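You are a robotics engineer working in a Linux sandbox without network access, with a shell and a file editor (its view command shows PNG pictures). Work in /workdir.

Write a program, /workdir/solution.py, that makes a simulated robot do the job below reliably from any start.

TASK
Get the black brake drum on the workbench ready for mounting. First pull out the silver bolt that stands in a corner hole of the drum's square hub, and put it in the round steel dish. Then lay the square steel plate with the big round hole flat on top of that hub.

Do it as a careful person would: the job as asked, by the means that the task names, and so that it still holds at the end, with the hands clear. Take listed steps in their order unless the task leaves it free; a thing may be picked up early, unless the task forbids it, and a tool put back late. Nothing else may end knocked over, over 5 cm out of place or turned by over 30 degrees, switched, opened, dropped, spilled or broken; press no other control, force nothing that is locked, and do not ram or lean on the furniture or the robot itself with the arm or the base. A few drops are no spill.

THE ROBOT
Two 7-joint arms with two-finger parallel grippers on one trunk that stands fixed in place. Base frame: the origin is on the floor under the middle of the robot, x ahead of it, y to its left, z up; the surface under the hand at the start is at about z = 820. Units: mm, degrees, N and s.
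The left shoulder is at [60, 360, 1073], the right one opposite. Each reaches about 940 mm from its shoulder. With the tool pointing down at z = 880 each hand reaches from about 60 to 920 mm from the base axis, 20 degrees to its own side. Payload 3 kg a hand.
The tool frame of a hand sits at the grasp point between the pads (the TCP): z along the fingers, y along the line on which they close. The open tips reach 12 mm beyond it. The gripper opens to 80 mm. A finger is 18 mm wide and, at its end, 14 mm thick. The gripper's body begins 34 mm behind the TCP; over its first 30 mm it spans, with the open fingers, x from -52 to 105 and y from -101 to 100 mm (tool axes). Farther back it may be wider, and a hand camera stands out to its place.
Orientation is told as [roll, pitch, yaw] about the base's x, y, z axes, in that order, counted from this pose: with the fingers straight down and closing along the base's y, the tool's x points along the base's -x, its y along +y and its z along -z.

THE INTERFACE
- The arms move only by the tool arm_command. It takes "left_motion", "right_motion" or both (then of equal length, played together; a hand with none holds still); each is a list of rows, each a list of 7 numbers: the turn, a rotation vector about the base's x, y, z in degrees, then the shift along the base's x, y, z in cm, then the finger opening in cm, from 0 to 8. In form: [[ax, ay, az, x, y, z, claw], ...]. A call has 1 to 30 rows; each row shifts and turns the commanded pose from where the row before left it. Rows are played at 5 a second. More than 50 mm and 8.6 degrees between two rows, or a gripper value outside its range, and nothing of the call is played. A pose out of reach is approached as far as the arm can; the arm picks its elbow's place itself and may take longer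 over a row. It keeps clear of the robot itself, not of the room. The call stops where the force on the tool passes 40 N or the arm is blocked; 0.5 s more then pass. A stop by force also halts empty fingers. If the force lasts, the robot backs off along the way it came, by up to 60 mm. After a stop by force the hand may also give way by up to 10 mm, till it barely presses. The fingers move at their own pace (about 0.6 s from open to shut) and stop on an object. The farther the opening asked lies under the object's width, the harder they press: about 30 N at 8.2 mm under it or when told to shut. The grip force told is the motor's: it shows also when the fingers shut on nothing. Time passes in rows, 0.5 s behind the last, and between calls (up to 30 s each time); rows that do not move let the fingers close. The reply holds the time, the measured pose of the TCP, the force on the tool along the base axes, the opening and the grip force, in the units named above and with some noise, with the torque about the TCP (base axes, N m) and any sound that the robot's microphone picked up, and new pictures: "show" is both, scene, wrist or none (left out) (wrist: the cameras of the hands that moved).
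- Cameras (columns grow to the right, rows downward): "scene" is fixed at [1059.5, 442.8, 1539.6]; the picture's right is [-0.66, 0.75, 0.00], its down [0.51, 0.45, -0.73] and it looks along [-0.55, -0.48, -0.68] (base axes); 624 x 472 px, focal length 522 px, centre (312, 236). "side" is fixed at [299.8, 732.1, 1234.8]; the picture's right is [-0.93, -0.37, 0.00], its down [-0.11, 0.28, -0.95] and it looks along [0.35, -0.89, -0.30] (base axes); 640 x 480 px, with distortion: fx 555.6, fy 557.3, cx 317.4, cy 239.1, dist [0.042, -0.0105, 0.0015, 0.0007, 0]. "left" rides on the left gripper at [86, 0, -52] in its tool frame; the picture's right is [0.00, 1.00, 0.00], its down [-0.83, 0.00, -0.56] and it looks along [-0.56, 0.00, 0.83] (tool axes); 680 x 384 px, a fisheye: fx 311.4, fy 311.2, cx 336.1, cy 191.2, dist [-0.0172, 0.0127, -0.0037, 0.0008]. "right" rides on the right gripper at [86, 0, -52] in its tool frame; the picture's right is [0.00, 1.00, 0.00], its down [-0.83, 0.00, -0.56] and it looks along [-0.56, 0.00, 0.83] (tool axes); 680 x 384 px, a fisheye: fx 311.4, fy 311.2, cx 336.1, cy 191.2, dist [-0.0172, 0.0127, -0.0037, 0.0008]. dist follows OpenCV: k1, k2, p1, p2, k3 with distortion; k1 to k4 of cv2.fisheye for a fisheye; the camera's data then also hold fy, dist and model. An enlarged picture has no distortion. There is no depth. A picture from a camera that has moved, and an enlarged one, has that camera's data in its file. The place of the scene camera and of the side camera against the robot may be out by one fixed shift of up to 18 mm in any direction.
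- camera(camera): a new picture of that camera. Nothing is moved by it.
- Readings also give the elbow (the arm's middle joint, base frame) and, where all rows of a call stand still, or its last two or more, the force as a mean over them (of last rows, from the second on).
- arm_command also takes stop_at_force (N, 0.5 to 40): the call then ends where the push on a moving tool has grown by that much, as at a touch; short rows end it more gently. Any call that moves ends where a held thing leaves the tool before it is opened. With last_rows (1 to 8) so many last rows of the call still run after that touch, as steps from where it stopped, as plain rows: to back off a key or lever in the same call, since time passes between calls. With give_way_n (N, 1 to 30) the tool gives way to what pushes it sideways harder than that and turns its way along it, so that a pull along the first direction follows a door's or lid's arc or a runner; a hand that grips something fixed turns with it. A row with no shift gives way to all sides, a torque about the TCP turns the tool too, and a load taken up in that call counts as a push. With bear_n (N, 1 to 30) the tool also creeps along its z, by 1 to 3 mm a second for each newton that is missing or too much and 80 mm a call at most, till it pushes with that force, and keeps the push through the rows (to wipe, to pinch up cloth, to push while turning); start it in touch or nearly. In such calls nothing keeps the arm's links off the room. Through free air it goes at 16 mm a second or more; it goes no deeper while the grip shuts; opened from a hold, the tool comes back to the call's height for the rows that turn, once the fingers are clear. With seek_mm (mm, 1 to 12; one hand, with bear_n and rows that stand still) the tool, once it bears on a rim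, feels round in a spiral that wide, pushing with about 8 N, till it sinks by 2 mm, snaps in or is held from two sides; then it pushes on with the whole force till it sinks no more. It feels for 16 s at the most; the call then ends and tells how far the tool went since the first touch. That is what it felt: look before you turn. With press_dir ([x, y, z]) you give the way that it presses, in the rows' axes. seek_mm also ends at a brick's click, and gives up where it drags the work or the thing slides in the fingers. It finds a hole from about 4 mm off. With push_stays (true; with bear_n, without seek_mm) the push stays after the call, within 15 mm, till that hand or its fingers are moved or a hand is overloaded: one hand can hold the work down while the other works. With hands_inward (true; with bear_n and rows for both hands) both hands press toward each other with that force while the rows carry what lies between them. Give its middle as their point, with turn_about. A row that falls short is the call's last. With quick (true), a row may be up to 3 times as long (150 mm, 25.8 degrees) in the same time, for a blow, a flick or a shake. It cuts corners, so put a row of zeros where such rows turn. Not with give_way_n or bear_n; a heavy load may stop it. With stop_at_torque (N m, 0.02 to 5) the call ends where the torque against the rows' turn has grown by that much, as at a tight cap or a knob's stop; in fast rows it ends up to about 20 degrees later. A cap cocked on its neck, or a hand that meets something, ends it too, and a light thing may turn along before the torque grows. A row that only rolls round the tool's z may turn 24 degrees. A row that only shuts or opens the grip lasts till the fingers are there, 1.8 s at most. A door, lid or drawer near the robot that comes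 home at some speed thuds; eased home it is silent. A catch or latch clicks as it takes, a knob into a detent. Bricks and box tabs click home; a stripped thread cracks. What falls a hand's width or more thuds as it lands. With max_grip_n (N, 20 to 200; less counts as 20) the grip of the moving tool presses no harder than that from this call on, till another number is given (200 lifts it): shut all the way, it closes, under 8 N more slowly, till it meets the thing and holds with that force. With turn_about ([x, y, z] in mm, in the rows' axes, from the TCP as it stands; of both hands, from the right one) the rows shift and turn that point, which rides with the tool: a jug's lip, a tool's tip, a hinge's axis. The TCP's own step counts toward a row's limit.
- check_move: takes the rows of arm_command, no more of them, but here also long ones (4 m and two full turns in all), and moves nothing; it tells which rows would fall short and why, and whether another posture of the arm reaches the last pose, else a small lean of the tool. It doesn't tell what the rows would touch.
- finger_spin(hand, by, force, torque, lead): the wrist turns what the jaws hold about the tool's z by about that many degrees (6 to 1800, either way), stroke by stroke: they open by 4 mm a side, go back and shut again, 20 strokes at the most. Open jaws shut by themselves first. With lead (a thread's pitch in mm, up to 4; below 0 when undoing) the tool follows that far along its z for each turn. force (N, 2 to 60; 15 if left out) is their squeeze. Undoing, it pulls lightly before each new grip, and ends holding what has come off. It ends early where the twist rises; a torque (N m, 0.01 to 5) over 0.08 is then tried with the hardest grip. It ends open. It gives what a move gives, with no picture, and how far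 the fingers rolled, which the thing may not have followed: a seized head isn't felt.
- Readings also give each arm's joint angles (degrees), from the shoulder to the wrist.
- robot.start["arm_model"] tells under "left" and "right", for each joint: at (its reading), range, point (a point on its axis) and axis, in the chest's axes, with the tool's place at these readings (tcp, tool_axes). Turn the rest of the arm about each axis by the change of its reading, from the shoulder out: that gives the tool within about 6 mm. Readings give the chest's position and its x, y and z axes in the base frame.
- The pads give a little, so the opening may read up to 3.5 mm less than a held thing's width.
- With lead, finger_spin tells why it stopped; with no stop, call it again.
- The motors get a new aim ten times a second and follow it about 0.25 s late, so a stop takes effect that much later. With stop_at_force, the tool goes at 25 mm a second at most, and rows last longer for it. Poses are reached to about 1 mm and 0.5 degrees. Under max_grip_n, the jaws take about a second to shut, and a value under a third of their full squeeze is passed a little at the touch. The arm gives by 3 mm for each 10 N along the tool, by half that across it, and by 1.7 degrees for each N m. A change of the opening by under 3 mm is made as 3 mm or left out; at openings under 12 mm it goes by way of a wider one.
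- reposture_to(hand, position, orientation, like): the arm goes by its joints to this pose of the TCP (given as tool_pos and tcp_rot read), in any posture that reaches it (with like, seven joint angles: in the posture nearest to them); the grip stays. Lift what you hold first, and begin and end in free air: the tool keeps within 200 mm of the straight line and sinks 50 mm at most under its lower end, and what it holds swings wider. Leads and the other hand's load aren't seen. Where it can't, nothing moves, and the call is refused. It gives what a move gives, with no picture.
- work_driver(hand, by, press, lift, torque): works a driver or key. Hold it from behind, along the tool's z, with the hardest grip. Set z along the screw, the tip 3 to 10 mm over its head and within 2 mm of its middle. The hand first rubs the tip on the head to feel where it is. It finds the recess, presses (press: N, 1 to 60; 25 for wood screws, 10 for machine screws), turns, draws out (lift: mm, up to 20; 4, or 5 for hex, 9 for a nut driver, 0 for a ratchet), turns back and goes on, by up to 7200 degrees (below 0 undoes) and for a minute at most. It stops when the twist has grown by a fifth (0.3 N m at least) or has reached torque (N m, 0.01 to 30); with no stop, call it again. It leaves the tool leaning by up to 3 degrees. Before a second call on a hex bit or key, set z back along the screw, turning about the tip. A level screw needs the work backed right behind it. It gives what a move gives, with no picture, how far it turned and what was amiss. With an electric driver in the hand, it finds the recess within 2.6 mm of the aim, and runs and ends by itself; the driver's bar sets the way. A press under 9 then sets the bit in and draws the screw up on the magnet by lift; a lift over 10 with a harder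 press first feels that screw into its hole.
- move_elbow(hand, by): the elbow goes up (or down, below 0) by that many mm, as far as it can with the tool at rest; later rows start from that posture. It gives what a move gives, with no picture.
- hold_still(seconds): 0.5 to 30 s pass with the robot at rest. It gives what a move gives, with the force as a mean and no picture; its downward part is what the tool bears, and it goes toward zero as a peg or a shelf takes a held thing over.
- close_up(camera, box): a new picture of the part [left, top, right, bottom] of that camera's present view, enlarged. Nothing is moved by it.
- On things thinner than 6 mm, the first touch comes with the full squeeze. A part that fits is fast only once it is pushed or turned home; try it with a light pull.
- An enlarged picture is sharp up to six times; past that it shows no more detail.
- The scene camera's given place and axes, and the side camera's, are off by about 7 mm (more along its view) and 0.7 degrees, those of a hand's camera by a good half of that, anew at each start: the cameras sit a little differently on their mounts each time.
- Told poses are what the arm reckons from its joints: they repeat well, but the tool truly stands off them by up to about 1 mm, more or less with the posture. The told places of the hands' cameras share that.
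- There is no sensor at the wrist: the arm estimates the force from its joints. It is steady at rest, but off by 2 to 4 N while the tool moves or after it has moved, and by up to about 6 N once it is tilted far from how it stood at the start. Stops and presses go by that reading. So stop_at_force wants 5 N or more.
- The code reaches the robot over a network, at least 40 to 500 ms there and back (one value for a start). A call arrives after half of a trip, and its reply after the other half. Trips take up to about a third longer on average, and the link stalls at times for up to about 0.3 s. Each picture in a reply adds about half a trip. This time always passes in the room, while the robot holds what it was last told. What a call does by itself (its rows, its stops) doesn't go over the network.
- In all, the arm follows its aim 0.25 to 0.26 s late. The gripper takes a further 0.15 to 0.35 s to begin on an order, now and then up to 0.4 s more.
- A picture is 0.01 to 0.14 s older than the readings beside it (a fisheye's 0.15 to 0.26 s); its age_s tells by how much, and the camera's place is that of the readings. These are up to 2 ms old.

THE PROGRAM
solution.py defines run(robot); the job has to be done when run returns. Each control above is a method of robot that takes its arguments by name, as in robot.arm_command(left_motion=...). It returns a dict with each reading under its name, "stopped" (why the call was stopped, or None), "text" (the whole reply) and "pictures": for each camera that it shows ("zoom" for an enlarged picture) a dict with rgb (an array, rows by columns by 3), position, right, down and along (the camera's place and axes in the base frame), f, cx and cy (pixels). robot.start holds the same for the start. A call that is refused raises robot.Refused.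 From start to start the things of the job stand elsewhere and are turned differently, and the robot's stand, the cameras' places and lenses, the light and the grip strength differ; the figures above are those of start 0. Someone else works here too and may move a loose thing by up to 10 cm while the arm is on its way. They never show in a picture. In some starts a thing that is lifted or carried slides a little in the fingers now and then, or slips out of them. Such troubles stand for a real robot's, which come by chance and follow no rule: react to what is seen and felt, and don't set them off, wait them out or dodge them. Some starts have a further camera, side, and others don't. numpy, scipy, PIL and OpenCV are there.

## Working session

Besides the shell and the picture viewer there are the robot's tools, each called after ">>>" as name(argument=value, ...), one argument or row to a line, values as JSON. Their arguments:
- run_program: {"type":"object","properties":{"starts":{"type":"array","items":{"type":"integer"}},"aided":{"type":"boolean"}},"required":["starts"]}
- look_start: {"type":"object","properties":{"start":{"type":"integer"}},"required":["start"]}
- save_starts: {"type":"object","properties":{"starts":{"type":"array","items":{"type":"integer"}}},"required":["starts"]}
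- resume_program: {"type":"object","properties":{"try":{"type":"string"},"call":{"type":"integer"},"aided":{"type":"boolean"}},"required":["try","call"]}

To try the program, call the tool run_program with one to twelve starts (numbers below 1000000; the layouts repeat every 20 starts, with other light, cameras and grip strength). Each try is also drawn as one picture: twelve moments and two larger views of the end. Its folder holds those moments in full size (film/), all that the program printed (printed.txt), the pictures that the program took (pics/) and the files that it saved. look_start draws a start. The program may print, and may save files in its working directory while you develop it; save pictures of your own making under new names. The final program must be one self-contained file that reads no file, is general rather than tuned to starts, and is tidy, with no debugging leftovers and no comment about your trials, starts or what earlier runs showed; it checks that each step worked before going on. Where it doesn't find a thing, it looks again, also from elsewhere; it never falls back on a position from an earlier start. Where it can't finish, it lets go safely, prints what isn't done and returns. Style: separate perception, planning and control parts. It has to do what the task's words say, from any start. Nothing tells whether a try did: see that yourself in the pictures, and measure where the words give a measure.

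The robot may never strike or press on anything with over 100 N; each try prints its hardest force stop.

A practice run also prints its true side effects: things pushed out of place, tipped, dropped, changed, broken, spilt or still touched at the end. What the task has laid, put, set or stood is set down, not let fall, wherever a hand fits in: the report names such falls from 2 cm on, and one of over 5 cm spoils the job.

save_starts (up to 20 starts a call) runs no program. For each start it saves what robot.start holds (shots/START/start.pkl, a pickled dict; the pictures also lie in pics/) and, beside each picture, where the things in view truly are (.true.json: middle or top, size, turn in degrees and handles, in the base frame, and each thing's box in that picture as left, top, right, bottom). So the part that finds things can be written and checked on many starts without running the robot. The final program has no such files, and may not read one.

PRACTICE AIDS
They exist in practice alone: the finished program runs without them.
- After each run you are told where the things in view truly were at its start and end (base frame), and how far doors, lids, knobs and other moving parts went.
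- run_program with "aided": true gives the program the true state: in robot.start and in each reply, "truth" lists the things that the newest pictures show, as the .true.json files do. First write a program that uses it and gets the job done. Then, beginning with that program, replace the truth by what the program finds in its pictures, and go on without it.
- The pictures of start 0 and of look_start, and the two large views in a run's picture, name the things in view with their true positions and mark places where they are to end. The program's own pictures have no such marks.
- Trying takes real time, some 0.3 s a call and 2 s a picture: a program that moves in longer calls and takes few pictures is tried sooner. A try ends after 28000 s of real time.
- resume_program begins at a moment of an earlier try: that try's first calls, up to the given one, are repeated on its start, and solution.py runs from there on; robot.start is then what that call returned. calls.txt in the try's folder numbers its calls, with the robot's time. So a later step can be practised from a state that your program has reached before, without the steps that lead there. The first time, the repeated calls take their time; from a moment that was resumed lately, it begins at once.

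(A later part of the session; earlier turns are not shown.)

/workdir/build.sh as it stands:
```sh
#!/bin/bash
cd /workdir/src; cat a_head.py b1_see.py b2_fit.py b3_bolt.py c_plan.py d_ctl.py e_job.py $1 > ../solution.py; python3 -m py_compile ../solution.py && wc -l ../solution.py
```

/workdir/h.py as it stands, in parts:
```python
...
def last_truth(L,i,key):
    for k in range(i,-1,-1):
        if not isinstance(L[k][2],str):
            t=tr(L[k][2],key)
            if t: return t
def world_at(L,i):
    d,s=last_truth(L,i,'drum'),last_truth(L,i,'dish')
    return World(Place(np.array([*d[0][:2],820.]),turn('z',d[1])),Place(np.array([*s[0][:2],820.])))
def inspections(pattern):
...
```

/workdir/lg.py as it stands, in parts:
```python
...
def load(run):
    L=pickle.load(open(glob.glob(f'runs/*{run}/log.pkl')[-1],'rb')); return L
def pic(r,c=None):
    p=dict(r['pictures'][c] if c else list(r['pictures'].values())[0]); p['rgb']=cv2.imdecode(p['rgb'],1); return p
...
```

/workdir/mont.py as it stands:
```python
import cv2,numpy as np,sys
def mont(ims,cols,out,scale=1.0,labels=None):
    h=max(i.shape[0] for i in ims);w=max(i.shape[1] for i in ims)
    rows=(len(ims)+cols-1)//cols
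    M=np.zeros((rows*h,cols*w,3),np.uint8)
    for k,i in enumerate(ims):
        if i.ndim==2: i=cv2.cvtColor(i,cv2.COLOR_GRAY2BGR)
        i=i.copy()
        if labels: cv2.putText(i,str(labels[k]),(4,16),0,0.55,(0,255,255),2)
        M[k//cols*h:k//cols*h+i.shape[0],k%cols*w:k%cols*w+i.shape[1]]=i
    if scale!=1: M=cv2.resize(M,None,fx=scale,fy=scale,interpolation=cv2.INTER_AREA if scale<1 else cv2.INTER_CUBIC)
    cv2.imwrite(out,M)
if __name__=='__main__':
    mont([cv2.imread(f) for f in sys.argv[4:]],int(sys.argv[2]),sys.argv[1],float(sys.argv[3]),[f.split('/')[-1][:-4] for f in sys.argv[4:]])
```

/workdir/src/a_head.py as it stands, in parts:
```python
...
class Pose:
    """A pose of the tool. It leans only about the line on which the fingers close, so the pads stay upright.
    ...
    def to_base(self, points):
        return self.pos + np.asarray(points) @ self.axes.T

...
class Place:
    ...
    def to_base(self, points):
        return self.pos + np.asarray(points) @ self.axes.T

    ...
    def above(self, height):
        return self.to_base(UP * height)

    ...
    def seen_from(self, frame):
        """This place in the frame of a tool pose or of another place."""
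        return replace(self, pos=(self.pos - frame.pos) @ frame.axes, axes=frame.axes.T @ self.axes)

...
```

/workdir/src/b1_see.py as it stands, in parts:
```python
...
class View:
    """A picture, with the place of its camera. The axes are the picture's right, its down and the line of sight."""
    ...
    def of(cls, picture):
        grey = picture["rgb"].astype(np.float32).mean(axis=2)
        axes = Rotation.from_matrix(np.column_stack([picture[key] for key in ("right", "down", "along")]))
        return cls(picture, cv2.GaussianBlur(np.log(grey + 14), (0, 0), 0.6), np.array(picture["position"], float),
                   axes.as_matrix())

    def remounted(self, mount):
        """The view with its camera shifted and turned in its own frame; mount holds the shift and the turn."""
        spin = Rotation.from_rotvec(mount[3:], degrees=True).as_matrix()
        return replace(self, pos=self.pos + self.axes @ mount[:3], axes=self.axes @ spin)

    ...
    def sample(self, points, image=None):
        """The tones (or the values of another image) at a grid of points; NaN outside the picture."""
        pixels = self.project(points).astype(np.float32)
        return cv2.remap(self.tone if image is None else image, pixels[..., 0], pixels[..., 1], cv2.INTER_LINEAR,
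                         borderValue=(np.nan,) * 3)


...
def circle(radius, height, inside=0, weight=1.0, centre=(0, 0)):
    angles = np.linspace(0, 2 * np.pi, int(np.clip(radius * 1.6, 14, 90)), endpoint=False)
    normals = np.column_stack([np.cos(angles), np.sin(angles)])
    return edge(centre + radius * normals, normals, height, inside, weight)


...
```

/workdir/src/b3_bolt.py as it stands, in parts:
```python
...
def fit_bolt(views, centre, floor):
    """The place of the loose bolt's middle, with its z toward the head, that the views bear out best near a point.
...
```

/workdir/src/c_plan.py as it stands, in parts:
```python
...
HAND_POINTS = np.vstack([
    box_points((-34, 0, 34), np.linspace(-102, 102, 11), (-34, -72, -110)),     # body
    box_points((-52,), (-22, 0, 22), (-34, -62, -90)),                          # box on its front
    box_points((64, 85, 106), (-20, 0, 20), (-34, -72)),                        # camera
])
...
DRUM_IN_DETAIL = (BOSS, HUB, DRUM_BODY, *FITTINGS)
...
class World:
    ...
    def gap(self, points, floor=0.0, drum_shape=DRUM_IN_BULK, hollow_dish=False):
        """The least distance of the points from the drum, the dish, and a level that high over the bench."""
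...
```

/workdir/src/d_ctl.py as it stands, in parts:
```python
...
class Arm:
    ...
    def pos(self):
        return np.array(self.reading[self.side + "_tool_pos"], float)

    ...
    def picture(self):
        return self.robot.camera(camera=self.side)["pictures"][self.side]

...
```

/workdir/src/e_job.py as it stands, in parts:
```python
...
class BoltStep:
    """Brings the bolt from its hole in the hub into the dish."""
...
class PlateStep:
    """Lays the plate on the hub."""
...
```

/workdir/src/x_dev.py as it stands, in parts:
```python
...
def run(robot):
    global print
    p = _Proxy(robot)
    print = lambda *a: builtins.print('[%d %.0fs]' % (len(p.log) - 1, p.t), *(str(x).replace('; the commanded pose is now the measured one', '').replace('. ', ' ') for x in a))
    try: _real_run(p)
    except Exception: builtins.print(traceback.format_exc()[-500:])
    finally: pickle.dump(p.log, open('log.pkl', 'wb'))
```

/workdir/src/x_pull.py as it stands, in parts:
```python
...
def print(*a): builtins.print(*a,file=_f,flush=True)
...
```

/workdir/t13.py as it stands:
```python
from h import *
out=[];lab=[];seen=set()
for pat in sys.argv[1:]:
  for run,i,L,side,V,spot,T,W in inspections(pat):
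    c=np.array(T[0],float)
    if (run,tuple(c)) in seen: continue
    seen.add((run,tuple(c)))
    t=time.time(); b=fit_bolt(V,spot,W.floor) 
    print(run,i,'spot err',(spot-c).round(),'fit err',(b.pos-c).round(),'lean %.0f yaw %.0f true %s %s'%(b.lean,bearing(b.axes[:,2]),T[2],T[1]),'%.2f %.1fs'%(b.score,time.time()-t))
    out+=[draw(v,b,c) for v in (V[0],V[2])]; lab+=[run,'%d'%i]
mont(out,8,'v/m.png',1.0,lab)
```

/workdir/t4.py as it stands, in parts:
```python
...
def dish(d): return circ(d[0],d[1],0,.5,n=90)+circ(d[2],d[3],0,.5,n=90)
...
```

>>> run_program(
  starts=[2,6,20,7,10,12,14,16],
  aided=true,
)

```text
start 2: the program ran to its end; ended at 609 s after 323 calls; force stops 1, the hardest at 40 N; side effects: none; picture: runs/019_start2/film.png
truly, at the start (base frame, mm): silver flange bolt middle [708.0, -89.0, 939.0], turned -135.0 degrees; steel parts dish middle [504.0, -182.0, 841.0], turned -162.0 degrees; steel setting plate middle [663.0, 197.0, 825.0], turned 66.0 degrees; right brake drum middle [757.0, -92.0, 888.0], turned -135.0 degrees; nut middle [507.0, -193.0, 838.0], turned -97.0 degrees; washer middle [481.0, -214.0, 835.0], turned -167.0 degrees; nut middle [479.0, -162.0, 838.0], turned -127.0 degrees; washer middle [538.0, -203.0, 835.0], turned -167.0 degrees; nut middle [524.0, -157.0, 838.0], turned -157.0 degrees
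truly, at the end (base frame, mm): silver flange bolt middle [533.0, -174.0, 842.0], turned 145.0 degrees; steel parts dish middle [502.0, -182.0, 841.0], turned -163.0 degrees; steel setting plate middle [663.0, 197.0, 825.0], turned 66.0 degrees; right brake drum middle [757.0, -92.0, 888.0], turned -135.0 degrees
[42 76s] Trouble: drop 1.
[66 111s] spot [708 -89 948] r44 l80 s0.42
[72 138s] grasp tilt 0 open 22 dz 0.9 w 7.8
[77 150s] Trouble: drop 4.
[116 213s] spot [ 621 -188  830] r173 l80 s0.39
[123 234s] blocked 14.7
[133 252s] blocked 11.5
[143 271s] grasp tilt 0 open 33 dz 2.6 w 0.0
[143 271s] Trouble: the fingers missed the bolt.
[183 336s] spot [ 625 -188  830] r170 l80 s0.33
[190 358s] blocked 11.0
[199 374s] grasp tilt -7 open 40 dz -3.6 w 1.1
[199 374s] Trouble: the fingers missed the bolt.
[239 440s] spot [ 607 -186  830] r185 l80 s0.38
[248 470s] grasp tilt 0 open 35 dz 1.3 w 7.8
[254 483s] Trouble: drop 10.
[293 548s] spot [ 603 -143  830] r172 l80 s0.37
[302 576s] grasp tilt 0 open 35 dz -1.2 w 7.8
[321 604s] new area 754.0

start 6: the program ran to its end; ended at 470 s after 270 calls; force stops 1, the hardest at 40 N; side effects: drum right bolt1 was dropped, not set down; silver flange bolt was let fall 7 cm into its place; picture: runs/019_start6/film.png
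truly, at the start (base frame, mm): silver flange bolt middle [669.0, 321.0, 939.0], turned 1.0 degrees; steel parts dish middle [552.0, 111.0, 841.0], turned -149.0 degrees; steel setting plate middle [367.0, 502.0, 825.0], turned 23.0 degrees; right brake drum middle [636.0, 357.0, 888.0], turned 1.0 degrees; washer middle [537.0, 74.0, 835.0], turned -154.0 degrees; nut middle [557.0, 100.0, 838.0], turned -84.0 degrees; nut middle [523.0, 125.0, 838.0], turned -114.0 degrees; washer middle [590.0, 98.0, 835.0], turned -154.0 degrees; nut middle [566.0, 140.0, 838.0], turned -144.0 degrees; sponge middle [560.0, 630.0, 836.0]
truly, at the end (base frame, mm): silver flange bolt middle [573.0, 103.0, 843.0], turned -151.0 degrees; steel parts dish middle [552.0, 111.0, 841.0], turned -149.0 degrees; steel setting plate middle [367.0, 502.0, 825.0], turned 23.0 degrees; right brake drum middle [637.0, 357.0, 888.0], turned 1.0 degrees
[43 63s] Trouble: drop 3.
[83 119s] spot [662 295 928] r71 l10 s0.42
[89 143s] grasp tilt 0 open 39 dz -4.6 w 19.8
[94 156s] Trouble: drop 14.
[134 214s] spot [594 111 844] r263 l160 s0.42
[141 237s] blocked 12.7
[148 249s] grasp tilt 0 open 39 dz -3.8 w 0.0
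[148 249s] Trouble: the fingers missed the bolt.
[188 309s] spot [593 113 844] r244 l80 s0.44
[195 349s] grasp tilt 0 open 55 dz -3.6 w 40.6
[200 357s] Trouble: the left arm was stopped (stopped in row 13 (left hand): the held thing left the tool).
[240 418s] spot [636 191 830] r161 l70 s0.39
[249 437s] grasp tilt 0 open 33 dz 1.3 w 7.4
[268 465s] new area 314.5

start 20: the program ran to its end; ended at 743 s after 484 calls; force stops 0; side effects: nut tipped; washer tipped; washer tipped; washer was pushed out of place; dish was pushed out of place; nut was pushed out of place; picture: runs/019_start20/film.png
truly, at the start (base frame, mm): silver flange bolt middle [743.0, 17.0, 939.0], turned -135.0 degrees; steel parts dish middle [587.0, -179.0, 841.0], turned -91.0 degrees; steel setting plate middle [706.0, 215.0, 825.0], turned -34.0 degrees; right brake drum middle [792.0, 14.0, 888.0], turned -135.0 degrees; nut middle [560.0, -197.0, 838.0], turned -56.0 degrees; nut middle [599.0, -181.0, 838.0], turned -26.0 degrees; nut middle [570.0, -153.0, 838.0], turned -86.0 degrees; washer middle [610.0, -212.0, 835.0], turned -96.0 degrees; washer middle [618.0, -154.0, 835.0], turned -96.0 degrees
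truly, at the end (base frame, mm): silver flange bolt middle [698.0, -35.0, 828.0], turned -67.0 degrees; steel parts dish middle [630.0, -173.0, 841.0], turned -1.0 degrees; steel setting plate middle [706.0, 215.0, 825.0], turned -34.0 degrees; right brake drum middle [792.0, 14.0, 888.0], turned -135.0 degrees
[42 69s] Trouble: drop 6.
[82 130s] spot [632 -91 830] r206 l80 s0.30
[89 155s] grasp tilt 0 open 39 dz -3.2 w 19.4
[95 168s] Trouble: drop 2.
[135 229s] spot [ 488 -215  830] r347 l120 s0.25
[148 254s] spot [ 621 -253  830] r302 l130 s0.23
[161 277s] spot [ 617 -121  830] r224 l100 s0.23
[174 304s] spot [ 642 -164  830] r222 l100 s0.23
[174 304s] Trouble: the dropped bolt is nowhere to be seen.
[214 368s] spot [ 489 -215  830] r355 l120 s0.19
[227 392s] spot [ 619 -119  830] r233 l90 s0.21
[241 419s] spot [ 645 -218  830] r248 l80 s0.22
[255 445s] spot [ 624 -252  830] r303 l130 s0.26
[261 466s] grasp tilt -14 open 47 dz -7.0 w 9.0
[267 481s] Trouble: drop 10.
[310 544s] spot [618 -87 830] r222 l150 s0.33
[317 571s] grasp tilt 0 open 50 dz -1.3 w 30.6
[329 598s] Trouble: the bolt has slipped out.
[371 666s] spot [669 111 830] r157 l150 s0.27
[378 686s] grasp tilt -21 open 49 dz -1.5 w 7.3
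[392 690s] Trouble: the left arm has no way to where it is needed.
[406 696s] Trouble: the left arm has no way to where it is needed.
[420 701s] Trouble: the left arm has no way to where it is needed.
[434 707s] Trouble: the left arm has no way to where it is needed.
[447 710s] Trouble: the left arm has no way to where it is needed.
[460 713s] Trouble: the left arm has no way to where it is needed.
[473 717s] Trouble: the left arm has no way to where it is needed.
[481 738s] Not done: the bolt is not in the dish.
[481 738s] Not done: the plate does not lie flat on the hub.

start 7: the program ran to its end; ended at 686 s after 408 calls; force stops 0; side effects: drum right bolt1 was dropped, not set down; silver flange bolt was let fall 6 cm into its place; picture: runs/019_start7/film.png
truly, at the start (base frame, mm): silver flange bolt middle [773.0, -121.0, 939.0], turned 134.0 degrees; steel parts dish middle [406.0, -182.0, 841.0], turned 83.0 degrees; steel setting plate middle [632.0, 107.0, 825.0], turned 38.0 degrees; right brake drum middle [770.0, -170.0, 888.0], turned 135.0 degrees; nut middle [420.0, -211.0, 838.0], turned 88.0 degrees; nut middle [435.0, -168.0, 838.0], turned 118.0 degrees; nut middle [394.0, -180.0, 838.0], turned 148.0 degrees; washer middle [373.0, -204.0, 835.0], turned 78.0 degrees; washer middle [387.0, -148.0, 835.0], turned 78.0 degrees; crumpled paper ball middle [671.0, -532.0, 846.0], turned -135.0 degrees
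truly, at the end (base frame, mm): silver flange bolt middle [392.0, -170.0, 842.0], turned -113.0 degrees; steel parts dish middle [406.0, -182.0, 841.0], turned 83.0 degrees; steel setting plate middle [632.0, 107.0, 825.0], turned 38.0 degrees; right brake drum middle [770.0, -170.0, 888.0], turned 135.0 degrees
[42 66s] Trouble: drop 14.
[81 120s] spot [ 575 -147  830] r194 l80 s0.38
[89 148s] grasp tilt 0 open 61 dz -0.6 w 41.1
[95 161s] Trouble: drop 6.
[134 216s] spot [ 560 -182  830] r210 l80 s0.39
[141 245s] grasp tilt 0 open 39 dz -1.2 w 19.7
[147 259s] Trouble: drop 14.
[174 296s] Trouble: the right arm has no way to where it is needed.
[212 350s] spot [ 416 -170  844] r344 l30 s0.26
[219 375s] grasp tilt 0 open 39 dz -3.5 w 0.0
[219 375s] Trouble: the fingers missed the bolt.
[258 429s] spot [ 419 -170  844] r350 l80 s0.24
[271 454s] spot [ 660 -540  830] r385 l150 s0.19
[271 454s] Trouble: the right arm has no way to where it is needed.
[310 512s] spot [ 416 -170  844] r373 l120 s0.27
[316 539s] blocked 8.1
[324 551s] blocked 15.7
[331 564s] grasp tilt 0 open 28 dz -3.5 w 0.7
[331 564s] Trouble: the fingers missed the bolt.
[370 621s] spot [ 427 -181  844] r339 l160 s0.25
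[377 640s] blocked 18.3
[385 657s] grasp tilt 0 open 44 dz -3.3 w 15.6
[406 682s] new area 506.5

start 10: the program ran to its end; ended at 1046 s after 635 calls; force stops 2, the hardest at 40 N; side effects: nut tipped; washer tipped; washer on the floor; dish was pushed out of place; washer was pushed out of place; drum right bolt1 is still touched; picture: runs/019_start10/film.png
truly, at the start (base frame, mm): silver flange bolt middle [465.0, 419.0, 939.0], turned 79.0 degrees; steel parts dish middle [315.0, 85.0, 841.0], turned -8.0 degrees; steel setting plate middle [321.0, 652.0, 825.0], turned 61.0 degrees; right brake drum middle [422.0, 394.0, 888.0], turned 79.0 degrees; sponge middle [560.0, 630.0, 836.0]; washer middle [294.0, 119.0, 835.0], turned -13.0 degrees; nut middle [329.0, 56.0, 838.0], turned 27.0 degrees; washer middle [350.0, 103.0, 835.0], turned -13.0 degrees; nut middle [318.0, 97.0, 838.0], turned 57.0 degrees
truly, at the end (base frame, mm): silver flange bolt middle [140.0, 426.0, 748.0], turned 89.0 degrees; steel parts dish middle [306.0, 550.0, 841.0], turned 58.0 degrees; steel setting plate middle [321.0, 653.0, 825.0], turned 61.0 degrees; right brake drum middle [422.0, 394.0, 888.0], turned 79.0 degrees; nut middle [270.0, 530.0, 838.0], turned 49.0 degrees; washer middle [258.0, 547.0, 835.0], turned 60.0 degrees; nut middle [257.0, 567.0, 838.0], turned -59.0 degrees; nut middle [269.0, 586.0, 838.0], turned 80.0 degrees
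[41 62s] Trouble: drop 6.
[81 121s] spot [413 177 830] r214 l90 s0.37
[88 149s] grasp tilt 0 open 34 dz -1.6 w 16.8
[94 162s] Trouble: drop 5.
[134 221s] spot [427 306 928] r103 l70 s0.41
[140 244s] grasp tilt 0 open 39 dz -1.9 w 23.5
[146 263s] Trouble: drop 12.
[186 323s] spot [304  34 844] r379 l80 s0.44
[193 358s] grasp tilt 0 open 80 dz -1.7 w 10.1
[204 368s] Trouble: the dish is not where it was thought to be.
[218 387s] Trouble: the dish is not where it was thought to be.
[232 399s] Trouble: the dish is not where it was thought to be.
[275 459s] spot [359 144 830] r282 l80 s0.02
[288 482s] spot [359  24 830] r398 l80 s0.14
[301 504s] spot [386  61 830] r315 l10 s0.04
[314 527s] spot [321 159 830] r276 l80 s0.02
[314 527s] Trouble: the dropped bolt is nowhere to be seen.
[354 586s] spot [359 144 830] r277 l90 s0.02
[363 605s] Trouble: the left arm fell short by 9 mm.
[403 665s] spot [359 144 830] r261 l100 s0.02
[416 688s] spot [359  24 830] r400 l80 s0.14
[429 710s] spot [386  61 830] r316 l10 s0.04
[442 733s] spot [321 159 830] r276 l80 s0.02
[442 733s] Trouble: the dropped bolt is nowhere to be seen.
[482 792s] spot [359 144 830] r256 l70 s0.02
[495 815s] spot [359  24 830] r398 l80 s0.15
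[508 837s] spot [386  61 830] r316 l10 s0.03
[521 860s] spot [321 159 830] r281 l100 s0.02
[521 860s] Trouble: the dropped bolt is nowhere to be seen.
[561 920s] spot [359 144 830] r257 l70 s0.02
[574 943s] spot [359  23 830] r398 l80 s0.14
[587 965s] spot [386  60 830] r313 l20 s0.04
[600 987s] spot [275 129 830] r325 l130 s0.06
[600 987s] Trouble: the dropped bolt is nowhere to be seen.
[630 1033s] Trouble: the left arm fell short by 8 mm.
[632 1036s] Not done: the bolt is not in the dish.
[632 1036s] Not done: the plate does not lie flat on the hub.

start 12: the program ran to its end; ended at 372 s after 213 calls; force stops 0; side effects: none; picture: runs/019_start12/film.png
truly, at the start (base frame, mm): silver flange bolt middle [697.0, -85.0, 939.0], turned -166.0 degrees; steel parts dish middle [451.0, -344.0, 841.0], turned 99.0 degrees; steel setting plate middle [559.0, 365.0, 825.0], turned 43.0 degrees; right brake drum middle [738.0, -113.0, 888.0], turned -166.0 degrees; sponge middle [710.0, 230.0, 836.0]; nut middle [475.0, -322.0, 838.0], turned 134.0 degrees; yellow flange bolt middle [762.0, 365.0, 840.0], turned 21.0 degrees; nut middle [473.0, -368.0, 838.0], turned 104.0 degrees; nut middle [439.0, -345.0, 838.0], turned 164.0 degrees; yellow flange bolt middle [750.0, 400.0, 840.0], turned -16.0 degrees; washer middle [423.0, -316.0, 835.0], turned 94.0 degrees; washer middle [425.0, -374.0, 835.0], turned 94.0 degrees; yellow flange bolt middle [762.0, 435.0, 840.0], turned -53.0 degrees; yellow flange bolt middle [750.0, 470.0, 840.0], turned -90.0 degrees
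truly, at the end (base frame, mm): silver flange bolt middle [464.0, -354.0, 854.0], turned 25.0 degrees; steel parts dish middle [451.0, -344.0, 841.0], turned 99.0 degrees; steel setting plate middle [559.0, 365.0, 825.0], turned 43.0 degrees; right brake drum middle [738.0, -113.0, 888.0], turned -166.0 degrees; washer middle [425.0, -374.0, 835.0], turned 94.0 degrees; nut middle [439.0, -345.0, 838.0], turned 164.0 degrees; nut middle [474.0, -369.0, 838.0], turned 102.0 degrees; washer middle [423.0, -316.0, 835.0], turned 94.0 degrees; nut middle [475.0, -322.0, 838.0], turned 134.0 degrees
[42 68s] Trouble: drop 0.
[81 123s] spot [726 -77 952] r41 l80 s0.48
[88 152s] grasp tilt 0 open 28 dz -1.0 w 8.0
[93 163s] Trouble: drop 7.
[132 219s] spot [ 642 -247  830] r161 l80 s0.40
[141 242s] grasp tilt -21 open 61 dz -1.7 w 41.0
[147 255s] Trouble: drop 1.
[186 311s] spot [665 -85 928] r79 l180 s0.57
[193 340s] grasp tilt -7 open 39 dz -3.9 w 19.5
[211 369s] new area 558.0

start 14: the program ran to its end; ended at 482 s after 278 calls; force stops 1, the hardest at 40 N; side effects: none; picture: runs/019_start14/film.png
truly, at the start (base frame, mm): silver flange bolt middle [654.0, -207.0, 939.0], turned -43.0 degrees; steel parts dish middle [414.0, 1.0, 841.0], turned 123.0 degrees; steel setting plate middle [868.0, 416.0, 825.0], turned 122.0 degrees; right brake drum middle [655.0, -158.0, 888.0], turned -43.0 degrees; sponge middle [877.0, 85.0, 836.0]; nut middle [426.0, 30.0, 838.0], turned 158.0 degrees; nut middle [443.0, -12.0, 838.0], turned 128.0 degrees
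truly, at the end (base frame, mm): silver flange bolt middle [447.0, 12.0, 842.0], turned -98.0 degrees; steel parts dish middle [415.0, 9.0, 841.0], turned 116.0 degrees; steel setting plate middle [868.0, 416.0, 825.0], turned 122.0 degrees; right brake drum middle [655.0, -158.0, 888.0], turned -43.0 degrees
[43 66s] Trouble: drop 8.
[82 117s] spot [505  -6 830] r215 l80 s0.41
[90 154s] grasp tilt 0 open 61 dz -0.7 w 41.3
[97 171s] Trouble: drop 5.
[136 222s] spot [ 372 -109  830] r294 l180 s0.36
[145 248s] grasp tilt -14 open 39 dz -2.7 w 19.8
[147 252s] Trouble: the right arm was stopped (stopped in row 6 (right hand): the held thing left the tool).
[186 302s] spot [375 -79 830] r303 l90 s0.28
[193 338s] blocked 10.1
[203 354s] grasp tilt 0 open 42 dz -1.1 w 40.6
[209 368s] Trouble: drop 11.
[248 420s] spot [521 -30 830] r193 l70 s0.38
[257 449s] grasp tilt 0 open 41 dz -1.2 w 18.2
[276 477s] new area 832.75

start 16: the program ran to its end; ended at 373 s after 214 calls; force stops 0; side effects: none; picture: runs/019_start16/film.png
truly, at the start (base frame, mm): silver flange bolt middle [651.0, -97.0, 939.0], turned -124.0 degrees; steel parts dish middle [591.0, -362.0, 841.0], turned -111.0 degrees; steel setting plate middle [818.0, 323.0, 825.0], turned -132.0 degrees; right brake drum middle [699.0, -91.0, 888.0], turned -124.0 degrees; nut middle [584.0, -331.0, 838.0], turned -106.0 degrees; nut middle [560.0, -369.0, 838.0], turned -76.0 degrees; nut middle [602.0, -367.0, 838.0], turned -46.0 degrees; washer middle [629.0, -349.0, 835.0], turned -116.0 degrees; washer middle [601.0, -400.0, 835.0], turned -116.0 degrees
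truly, at the end (base frame, mm): silver flange bolt middle [557.0, -351.0, 842.0], turned -110.0 degrees; steel parts dish middle [591.0, -362.0, 841.0], turned -111.0 degrees; steel setting plate middle [818.0, 323.0, 825.0], turned -132.0 degrees; right brake drum middle [699.0, -91.0, 888.0], turned -124.0 degrees
[42 67s] Trouble: drop 9.
[81 121s] spot [ 668 -266  830] r179 l80 s0.44
[88 142s] grasp tilt 0 open 61 dz -3.5 w 40.8
[94 154s] Trouble: drop 5.
[133 208s] spot [ 642 -167  928] r101 l80 s0.61
[139 241s] grasp tilt 0 open 39 dz -2.2 w 19.5
[144 253s] Trouble: drop 7.
[183 308s] spot [ 683 -267  830] r174 l70 s0.36
[191 329s] grasp tilt 0 open 36 dz 1.9 w 7.5
[212 369s] new area 685.75
```

```bash
cd /workdir && sed -i 's/^    if (run,tuple(c)) in seen: continue/    if (run,tuple(c)) in seen or np.linalg.norm(spot-c)>35: continue/' t13.py && python3 t13.py '019*' | cut -c1-130
```

```text
019_10 81 spot err [-3. -3.  2.] fit err [ 1.  1. -1.] lean 80 yaw -90 true 79 137.0 0.37 2.3s
019_10 134 spot err [ 4. 15.  1.] fit err [ 0.  0. -1.] lean 80 yaw 81 true 76 8.0 0.38 0.4s
019_10 186 spot err [12. -5.  2.] fit err [0. 0. 0.] lean 80 yaw -18 true 79 20.0 0.45 0.4s
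019_12 81 spot err [14.  4.  3.] fit err [0. 0. 0.] lean 80 yaw 9 true 74 162.0 0.48 0.5s
019_12 132 spot err [-12.   5.   2.] fit err [ 1.  0. -1.] lean 80 yaw 153 true 79 -117.0 0.38 0.4s
019_12 186 spot err [  1.   1. -11.] fit err [0. 0. 0.] lean 180 yaw 0 true 180 -60.0 0.57 0.4s
019_14 82 spot err [5. 2. 2.] fit err [ 1. -1. -1.] lean 80 yaw 72 true 79 -37.0 0.41 0.4s
019_14 136 spot err [  7.   1. -10.] fit err [0. 0. 3.] lean 180 yaw 0 true 180 50.0 0.36 0.4s
019_14 186 spot err [  9. -11.   2.] fit err [-1.  1. -1.] lean 80 yaw -81 true 79 -38.0 0.29 0.4s
019_14 248 spot err [ 7. -4.  2.] fit err [1. 2. 0.] lean 70 yaw 9 true 79 -82.0 0.36 0.4s
019_16 81 spot err [10.  0.  2.] fit err [1. 1. 2.] lean 80 yaw -18 true 79 -107.0 0.43 0.4s
019_16 133 spot err [2. 5. 1.] fit err [-1.  1.  1.] lean 80 yaw -72 true 79 -152.0 0.61 0.4s
019_16 183 spot err [-5. -1.  2.] fit err [0. 0. 2.] lean 90 yaw 35 true 79 122.0 0.40 0.4s
019_2 66 spot err [ -8. -13.  -1.] fit err [-1.  1.  2.] lean 80 yaw 54 true 74 -89.0 0.42 0.4s
019_2 116 spot err [3. 4. 2.] fit err [-2. -1. -1.] lean 80 yaw -45 true 79 53.0 0.38 0.4s
019_2 183 spot err [-1.  8.  2.] fit err [-1.  0. -1.] lean 80 yaw -63 true 79 38.0 0.34 0.4s
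019_2 239 spot err [8. 4. 2.] fit err [-1.  0.  0.] lean 80 yaw -18 true 79 80.0 0.36 0.4s
019_2 293 spot err [10.  3.  2.] fit err [-1.  1.  0.] lean 80 yaw 0 true 79 -138.0 0.37 0.4s
019_20 82 spot err [ 6. 13.  2.] fit err [-3.  1.  1.] lean 80 yaw 63 true 79 -17.0 0.30 0.4s
019_6 83 spot err [  6.   4. -11.] fit err [ 2. -1.  3.] lean 10 yaw 103 true 0 27.0 0.41 0.4s
019_6 134 spot err [-1. -4.  2.] fit err [0. 1. 2.] lean 80 yaw 99 true 79 7.0 0.44 0.4s
019_6 188 spot err [-1. -3.  2.] fit err [1. 0. 1.] lean 80 yaw 99 true 79 7.0 0.45 0.4s
019_6 240 spot err [ 0. -5.  2.] fit err [0. 1. 2.] lean 70 yaw 133 true 79 38.0 0.40 0.4s
019_7 81 spot err [ -4. -11.   2.] fit err [-1.  1. -2.] lean 80 yaw -135 true 79 126.0 0.39 0.4s
019_7 134 spot err [ -1. -10.   2.] fit err [ 0.  0. -1.] lean 80 yaw -144 true 79 -37.0 0.40 0.4s
019_7 212 spot err [25.  3. -2.] fit err [ 35. -12.   9.] lean 30 yaw 18 true 101 131.0 0.26 0.4s
```

View /workdir/v/m.png

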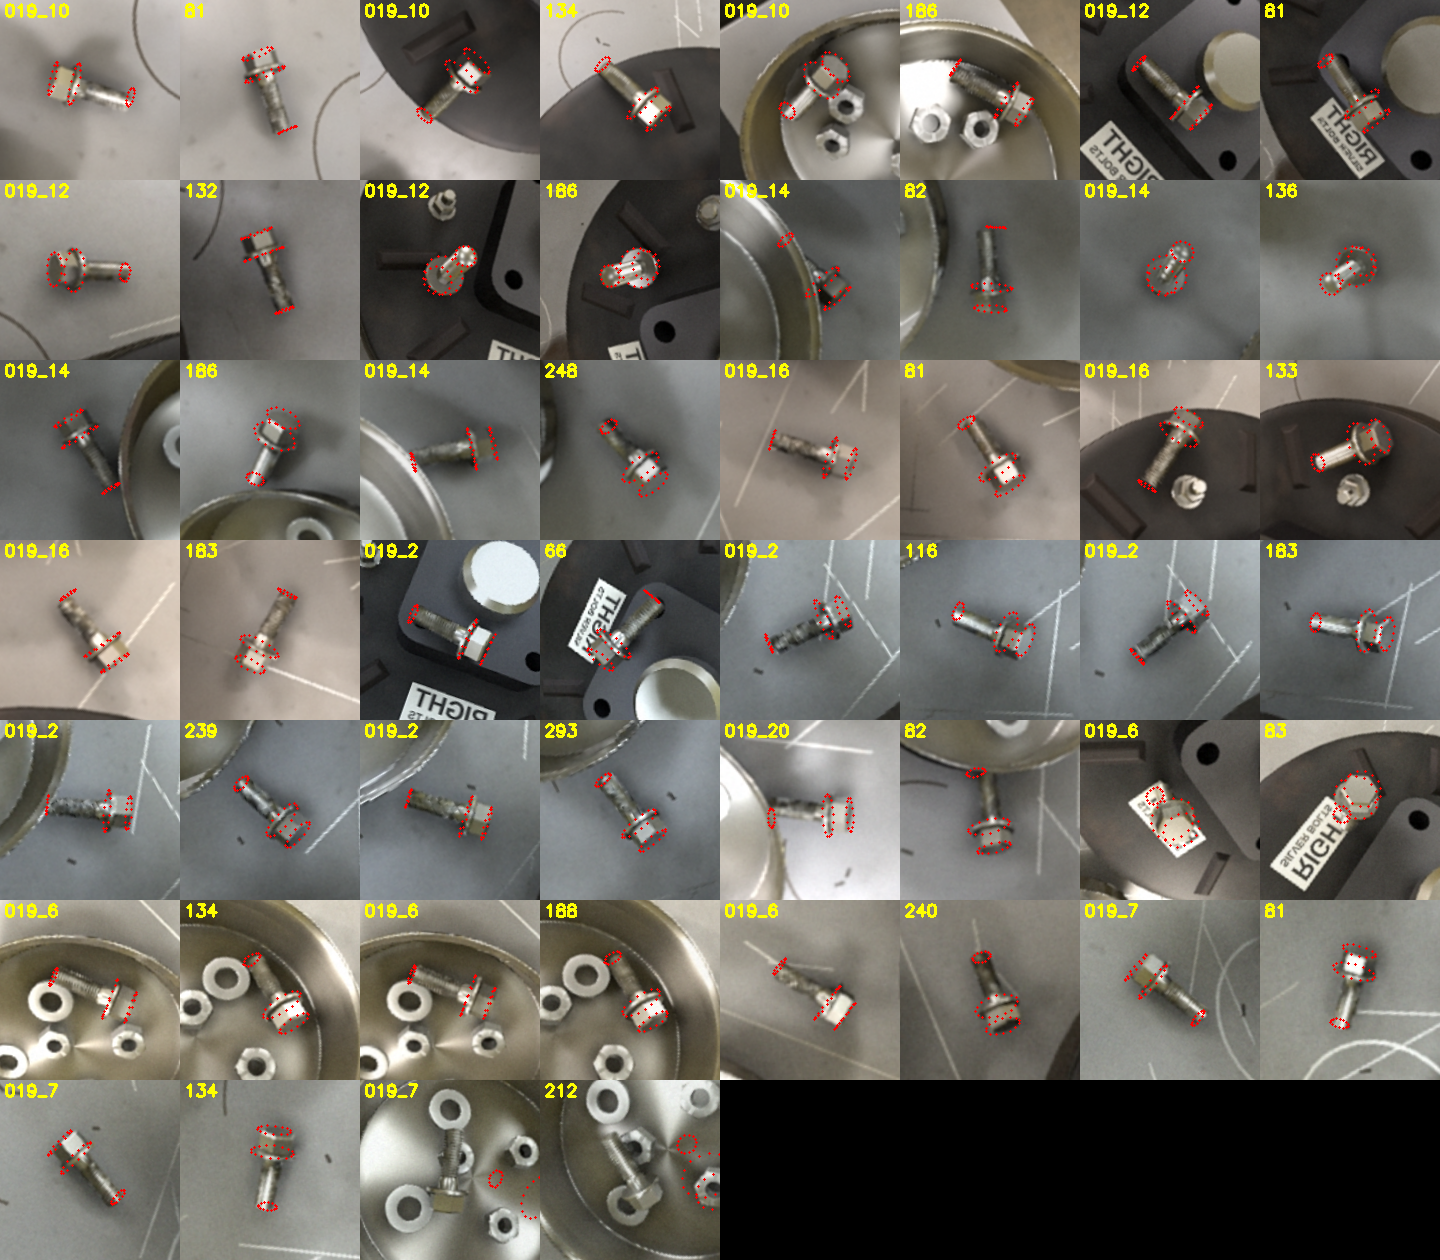

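```bash
cd /workdir && cat > src/x_leave.py <<'E'

BoltStep.retrieve = lambda self: (_ for _ in ()).throw(SystemError('left where it fell'))
PlateStep.attempt = lambda self: None
E
./build.sh "x_leave.py x_dev.py"; sed -i 's/traceback.format_exc()\[-500:\]/traceback.format_exc()[-300:]/' src/x_dev.py
```

```text
1737 ../solution.py
```

>>> run_program(
  starts=[13,17,32],
  aided=true,
)

```text
start 13: the program ran to its end; ended at 89 s after 59 calls; force stops 1, the hardest at 40 N; side effects: none; picture: runs/020_start13/film.png
truly, at the start (base frame, mm): silver flange bolt middle [555.0, 7.0, 939.0], turned -123.0 degrees; steel parts dish middle [567.0, -311.0, 841.0], turned 35.0 degrees; steel setting plate middle [758.0, 256.0, 825.0], turned 90.0 degrees; right brake drum middle [604.0, 14.0, 888.0], turned -123.0 degrees; washer middle [580.0, -274.0, 835.0], turned 30.0 degrees; nut middle [561.0, -301.0, 838.0], turned 100.0 degrees; nut middle [597.0, -323.0, 838.0], turned 70.0 degrees; washer middle [529.0, -301.0, 835.0], turned 30.0 degrees; nut middle [555.0, -341.0, 838.0], turned 40.0 degrees; crumpled paper ball middle [706.0, -497.0, 846.0], turned -135.0 degrees
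truly, at the end (base frame, mm): silver flange bolt middle [577.0, -355.0, 842.0], turned -75.0 degrees; steel parts dish middle [569.0, -313.0, 841.0], turned 34.0 degrees; steel setting plate middle [758.0, 256.0, 825.0], turned 90.0 degrees; right brake drum middle [604.0, 14.0, 888.0], turned -122.0 degrees
[57 85s] new area 1035.5

start 17: the program ran to its end; ended at 85 s after 58 calls; force stops 1, the hardest at 40 N; side effects: none; picture: runs/020_start17/film.png
truly, at the start (base frame, mm): silver flange bolt middle [526.0, 434.0, 939.0], turned 99.0 degrees; steel parts dish middle [444.0, 72.0, 841.0], turned -44.0 degrees; steel setting plate middle [333.0, 736.0, 825.0], turned -166.0 degrees; right brake drum middle [495.0, 396.0, 888.0], turned 99.0 degrees; washer middle [483.0, 66.0, 835.0], turned -49.0 degrees; sponge middle [560.0, 630.0, 836.0]; nut middle [453.0, 80.0, 838.0], turned 21.0 degrees; nut middle [438.0, 40.0, 838.0], turned -9.0 degrees; washer middle [447.0, 111.0, 835.0], turned -49.0 degrees; nut middle [413.0, 78.0, 838.0], turned -39.0 degrees; crumpled paper ball middle [801.0, 98.0, 846.0], turned -90.0 degrees; yellow flange bolt middle [612.0, 765.0, 840.0], turned 21.0 degrees
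truly, at the end (base frame, mm): silver flange bolt middle [469.0, 108.0, 842.0], turned 169.0 degrees; steel parts dish middle [444.0, 72.0, 841.0], turned -44.0 degrees; steel setting plate middle [333.0, 736.0, 825.0], turned -166.0 degrees; right brake drum middle [495.0, 396.0, 888.0], turned 99.0 degrees
[56 80s] new area 964.0

start 32: the program ran to its end; ended at 72 s after 48 calls; force stops 0; side effects: drum right bolt1 was dropped, not set down; silver flange bolt was let fall 15 cm into its place; picture: runs/020_start32/film.png
truly, at the start (base frame, mm): silver flange bolt middle [697.0, -85.0, 939.0], turned -166.0 degrees; steel parts dish middle [451.0, -344.0, 841.0], turned 99.0 degrees; steel setting plate middle [559.0, 365.0, 825.0], turned 43.0 degrees; right brake drum middle [738.0, -113.0, 888.0], turned -166.0 degrees; sponge middle [710.0, 230.0, 836.0]; nut middle [475.0, -322.0, 838.0], turned 134.0 degrees; nut middle [473.0, -368.0, 838.0], turned 104.0 degrees; nut middle [439.0, -345.0, 838.0], turned 164.0 degrees; washer middle [423.0, -316.0, 835.0], turned 94.0 degrees
truly, at the end (base frame, mm): silver flange bolt middle [571.0, -133.0, 828.0], turned -11.0 degrees; steel parts dish middle [451.0, -344.0, 841.0], turned 99.0 degrees; steel setting plate middle [559.0, 365.0, 825.0], turned 43.0 degrees; right brake drum middle [738.0, -113.0, 888.0], turned -166.0 degrees; nut middle [475.0, -322.0, 838.0], turned 134.0 degrees; washer middle [423.0, -316.0, 835.0], turned 94.0 degrees; nut middle [473.0, -368.0, 838.0], turned 104.0 degrees; nut middle [439.0, -345.0, 838.0], turned 164.0 degrees; washer middle [425.0, -374.0, 835.0], turned 94.0 degrees; crumpled paper ball middle [951.0, -302.0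, 846.0], turned -90.0 degrees
[45 68s] Trouble: the right arm was stopped (stopped in row 9 (right hand): the held thing left the tool).
  ~~~~~~^^
  File "solution.py", line 1314, in attempt
    self.retrieve()
    ~~~~~~~~~~~~~^^
  File "solution.py", line 1708, in <lambda>
    BoltStep.retrieve = lambda self: (_ for _ in ()).throw(SystemError('left where it fell'))
                                     ~~~~~~~~~~~~~~~~~~~~~^^^^^^^^^^^^^^^^^^^^^^^^^^^^^^^^^^^
  File "solution.py", line 1708, in <genexpr>
    BoltStep.retrieve = lambda self: (_ for _ in ()).throw(SystemError('left where it fell'))
SystemError: left where it fell
```

```bash
cd /workdir && python3 lg.py 019_start6 247 269 | grep -v check | cut -c1-150; echo;  python3 lg.py 019_start7 384 407 | grep -v check | cut -c1-150
```

```text
247 435s l 2 F6.0 [644.8, 177.0, 832.0] [0, 0, 83] f [0, 1, 1] w 33.0 stopped in row 2 (left hand): the force on the tool changed by as much as was as
248 436s l 1 F [645.0, 177.3, 833.8] [0, 0, 83] f [0, 1, 0] w 33.0 
249 437s l 1 F [644.9, 177.3, 833.7] [0, 0, 83] f [0, 1, 0] w 7.4 
250 439s l 6 F10.0 [644.7, 177.6, 845.4] [0, 0, 83] f [0, 1, -1] w 7.4 
251 440s l 6 F [644.7, 177.7, 887.5] [0, 0, 83] f [0, 1, -3] w 7.4 
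253 442s l 3 F [644.6, 177.5, 927.6] [0, 0, 83] f [1, 2, -2] w 7.4 
254 448s l 26 F [571.7, 102.2, 969.6] [0, 0, -27] f [3, 2, -2] w 7.4 
255 CAM left silver=([597,92,964],-106,79) plate=([367,502,825],23,0) drum=([637,357,888],1,0)
257 450s l 7 F [560.5, 129.4, 913.5] [0, 0, -57] f [0, 1, -2] w 7.4 
258 451s l 1 F [560.5, 129.7, 903.6] [0, 0, -57] f [0, 1, -1] w 7.4 
259 CAM left silver=([578,108,898],-136,79) plate=([367,502,825],23,0) drum=([637,357,888],1,0)
260 457s l 28 F6.0 [560.7, 129.1, 854.3] [0, 0, -57] f [0, 1, 0] w 7.4 stopped in row 27 (left hand): the force on the tool changed by as much as was 
261 458s l 5 F6.0 [560.8, 129.2, 854.3] [0, 0, -57] f [0, 1, 0] w 7.4 stopped in row 3 (left hand): the force on the tool changed by as much as was as
262 CAM left silver=([577,107,849],-140,81) plate=([367,502,825],23,0) drum=([637,357,888],1,0)
263 460s l 1 F [560.7, 129.2, 854.3] [0, 0, -57] f [0, 1, -1] w 18.6 
264 462s l 7 F [560.9, 129.1, 909.1] [0, 0, -57] f [1, 1, -1] w 18.6 
265 463s l 1 F [560.9, 129.1, 908.9] [0, 0, -57] f [1, 0, -1] w 80.0 
267 465s l 6 F [571.4, 103.0, 968.6] [0, 0, -27] f [1, 1, -3] w 80.0 
268 CAM left silver=([573,103,843],-151,78) plate=([367,502,825],23,0) drum=([637,357,888],1,0)

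384 655s r 1 F6.0 [431.8, -174.4, 846.3] [0, 0, 13] f [0, 2, 1] w 44.5 
385 657s r 1 F [431.8, -174.4, 846.3] [0, 0, 13] f [0, 2, 1] w 15.6 
386 659s r 6 F10.0 [431.4, -174.4, 857.9] [0, 0, 13] f [0, 1, -1] w 15.6 
387 660s r 6 F [432.1, -174.4, 903.0] [0, 0, 13] f [0, 1, 0] w 15.6 
389 662s r 1 F [431.8, -174.8, 913.3] [0, 0, 13] f [0, 1, 0] w 15.6 
390 663s r 4 F [423.1, -173.9, 967.9] [0, 0, 27] f [0, 1, -1] w 15.6 
391 CAM right silver=([392,-170,842],-114,79) plate=([632,107,825],38,0) drum=([770,-170,888],135,0)
393 665s r 4 F [441.3, -182.6, 911.8] [0, 0, 12] f [0, 2, 0] w 15.6 
394 666s r 1 F [440.6, -182.8, 901.7] [0, 0, 12] f [1, 1, 1] w 15.6 
395 CAM right silver=([392,-170,842],-114,79) plate=([632,107,825],38,0) drum=([770,-170,888],135,0)
396 673s r 28 F6.0 [440.6, -182.4, 846.0] [0, 0, 12] f [0, 1, 1] w 15.6 
397 674s r 2 F6.0 [440.6, -182.4, 846.0] [0, 0, 12] f [0, 1, 1] w 15.6 stopped in row 2 (right hand): the force on the tool changed by as much as was 
398 675s r 2 F6.0 [440.6, -182.4, 846.0] [0, 0, 12] f [0, 2, 0] w 15.6 stopped in row 2 (right hand): the force on the tool changed by as much as was 
399 CAM right silver=([392,-170,842],-114,79) plate=([632,107,825],38,0) drum=([770,-170,888],135,0)
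400 676s r 1 F [440.6, -182.4, 846.0] [0, 0, 12] f [0, 2, 0] w 26.5 
401 678s r 7 F [440.4, -182.7, 901.1] [0, 0, 12] f [0, 1, 0] w 26.5 
402 680s r 1 F [440.4, -182.7, 901.0] [0, 0, 12] f [-1, 1, 0] w 79.6 
404 681s r 1 F [440.5, -182.7, 910.6] [0, 0, 12] f [0, 1, -1] w 79.6 
405 682s r 3 F [423.1, -172.8, 968.5] [0, 0, 27] f [1, 2, 0] w 79.6 
406 CAM right silver=([392,-170,842],-113,79) plate=([632,107,825],38,0) drum=([770,-170,888],135,0)
```

```bash
cd /workdir && cat > t17.py <<'E'
from h import *
for pat in sys.argv[1:]:
  for run in sorted(glob.glob('runs/'+pat)):
    txt=open(run+'/printed.txt').read(); L=None
    for m in re.finditer(r'\[(\d+) \d+s\] blocked (\S+)',txt):
        L=L or load(run[5:]); i=int(m[1]); r=L[i-1][2]; side=[k[:-7] for k in L[i][1] if k.endswith('_motion')][0]
        pose=Pose(np.array(r[side+'_tool_pos']),r[side+'_tcp_rot'][2],r[side+'_tcp_rot'][1]); W=world_at(L,i); w=r[side+'_width']
        c=np.array(last_truth(L,i,'silver')[0],float)
        K=[x for x in inspections(run[5:]) if x[1]<i][-1]; b=fit_bolt(K[4],c,W.floor).seen_from(pose)
        rim=(W.dish.to_base(circle(74,42).points)-pose.pos)@pose.axes; top=(W.drum.to_base(circle(124.3,95).points)-pose.pos)@pose.axes
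        f=lambda P:P[(abs(P[:,0])<12)&(abs(P[:,1])<105)].round().astype(int).tolist()[::2]
        print(run[5:],i,'dz',m[2],'tilt %.0f half %.0f tipz %.0f'%(pose.tilt,w/2,pose.pos[2]-pose.tip_drop-820),'bolt tip',b.above(-20).round(),'flange',b.above(10).round(),'rim',f(rim),'hand gap %.0f'%W.gap(pose.to_base(HAND_POINTS),0,DRUM_IN_DETAIL),'f',r[side+'_wrist_force'])
E
python3 t17.py 019_start2 019_start14
```

```text
019_start2 123 dz 14.7 tilt -7 half 23 tipz 17 bolt tip [-18.  25.  27.] flange [-8. -2. 20.] rim [[-7, 48, -11], [7, 43, -13], [-2, 46, -12]] hand gap 4 f [1.7, 0.5, 0.6]
019_start2 133 dz 11.5 tilt -0 half 27 tipz 9 bolt tip [-6. 22. 16.] flange [-12.  -7.  11.] rim [[11, 49, -21], [8, 58, -21], [6, 69, -21], [6, 79, -21], [7, 89, -21], [9, 99, -21]] hand gap 5 f [0.9, 0.6, 0.3]
019_start2 190 dz 11.0 tilt -7 half 26 tipz 14 bolt tip [-19.  23.  28.] flange [-9. -5. 22.] rim [[7, 49, -16], [0, 57, -15], [-6, 65, -14], [-11, 75, -14]] hand gap 10 f [0.8, -0.9, 0.5]
019_start14 193 dz 10.1 tilt -0 half 17 tipz 10 bolt tip [-48.   0.  14.] flange [-18.   0.  14.] rim [[-11, -37, -20], [-7, -46, -20], [-4, -56, -20], [-3, -66, -20], [-4, -77, -20], [-6, -87, -20], [-9, -97, -20]] hand gap 14 f [2.2, 0.6, -1.1]
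```

```bash
cd /workdir && cat > t18.py <<'E'
from h import *
L=load('019_start2'); r=L[116][2]; k=116
side=L[k][1]['camera']; v=View.of(pic(r)).remounted(r['mounts'][side]); a=L[k-1][2]
pose=Pose(np.array(a[side+'_tool_pos']),a[side+'_tcp_rot'][2],a[side+'_tcp_rot'][1]); print(a[side+'_width'])
ims=[]
for x in (9,):
    ys=np.arange(20,110,0.125); zs=np.arange(20,-45,-0.125)
    G=np.stack(np.broadcast_arrays(x,ys[None,:],zs[:,None]),-1).astype(float)
    im=np.nan_to_num(v.sample(pose.to_base(G),v.picture['rgb'].astype(np.float32))).astype(np.uint8)[...,::-1].copy()
    for y in range(20,110,10):
        cv2.line(im,(int((y-20)*8),0),(int((y-20)*8),520),(0,0,255),1); cv2.putText(im,str(y-40),(int((y-20)*8)+2,12),0,0.45,(0,255,255))
    for z in range(20,-45,-10):
        cv2.line(im,(0,int((20-z)*8)),(720,int((20-z)*8)),(0,0,255),1); cv2.putText(im,str(z),(2,int((20-z)*8)+24),0,0.45,(0,255,255))
    ims.append(im)
cv2.imwrite('v/m.png',np.hstack(ims))
E
python3 t18.py
```

```text
80.0
```

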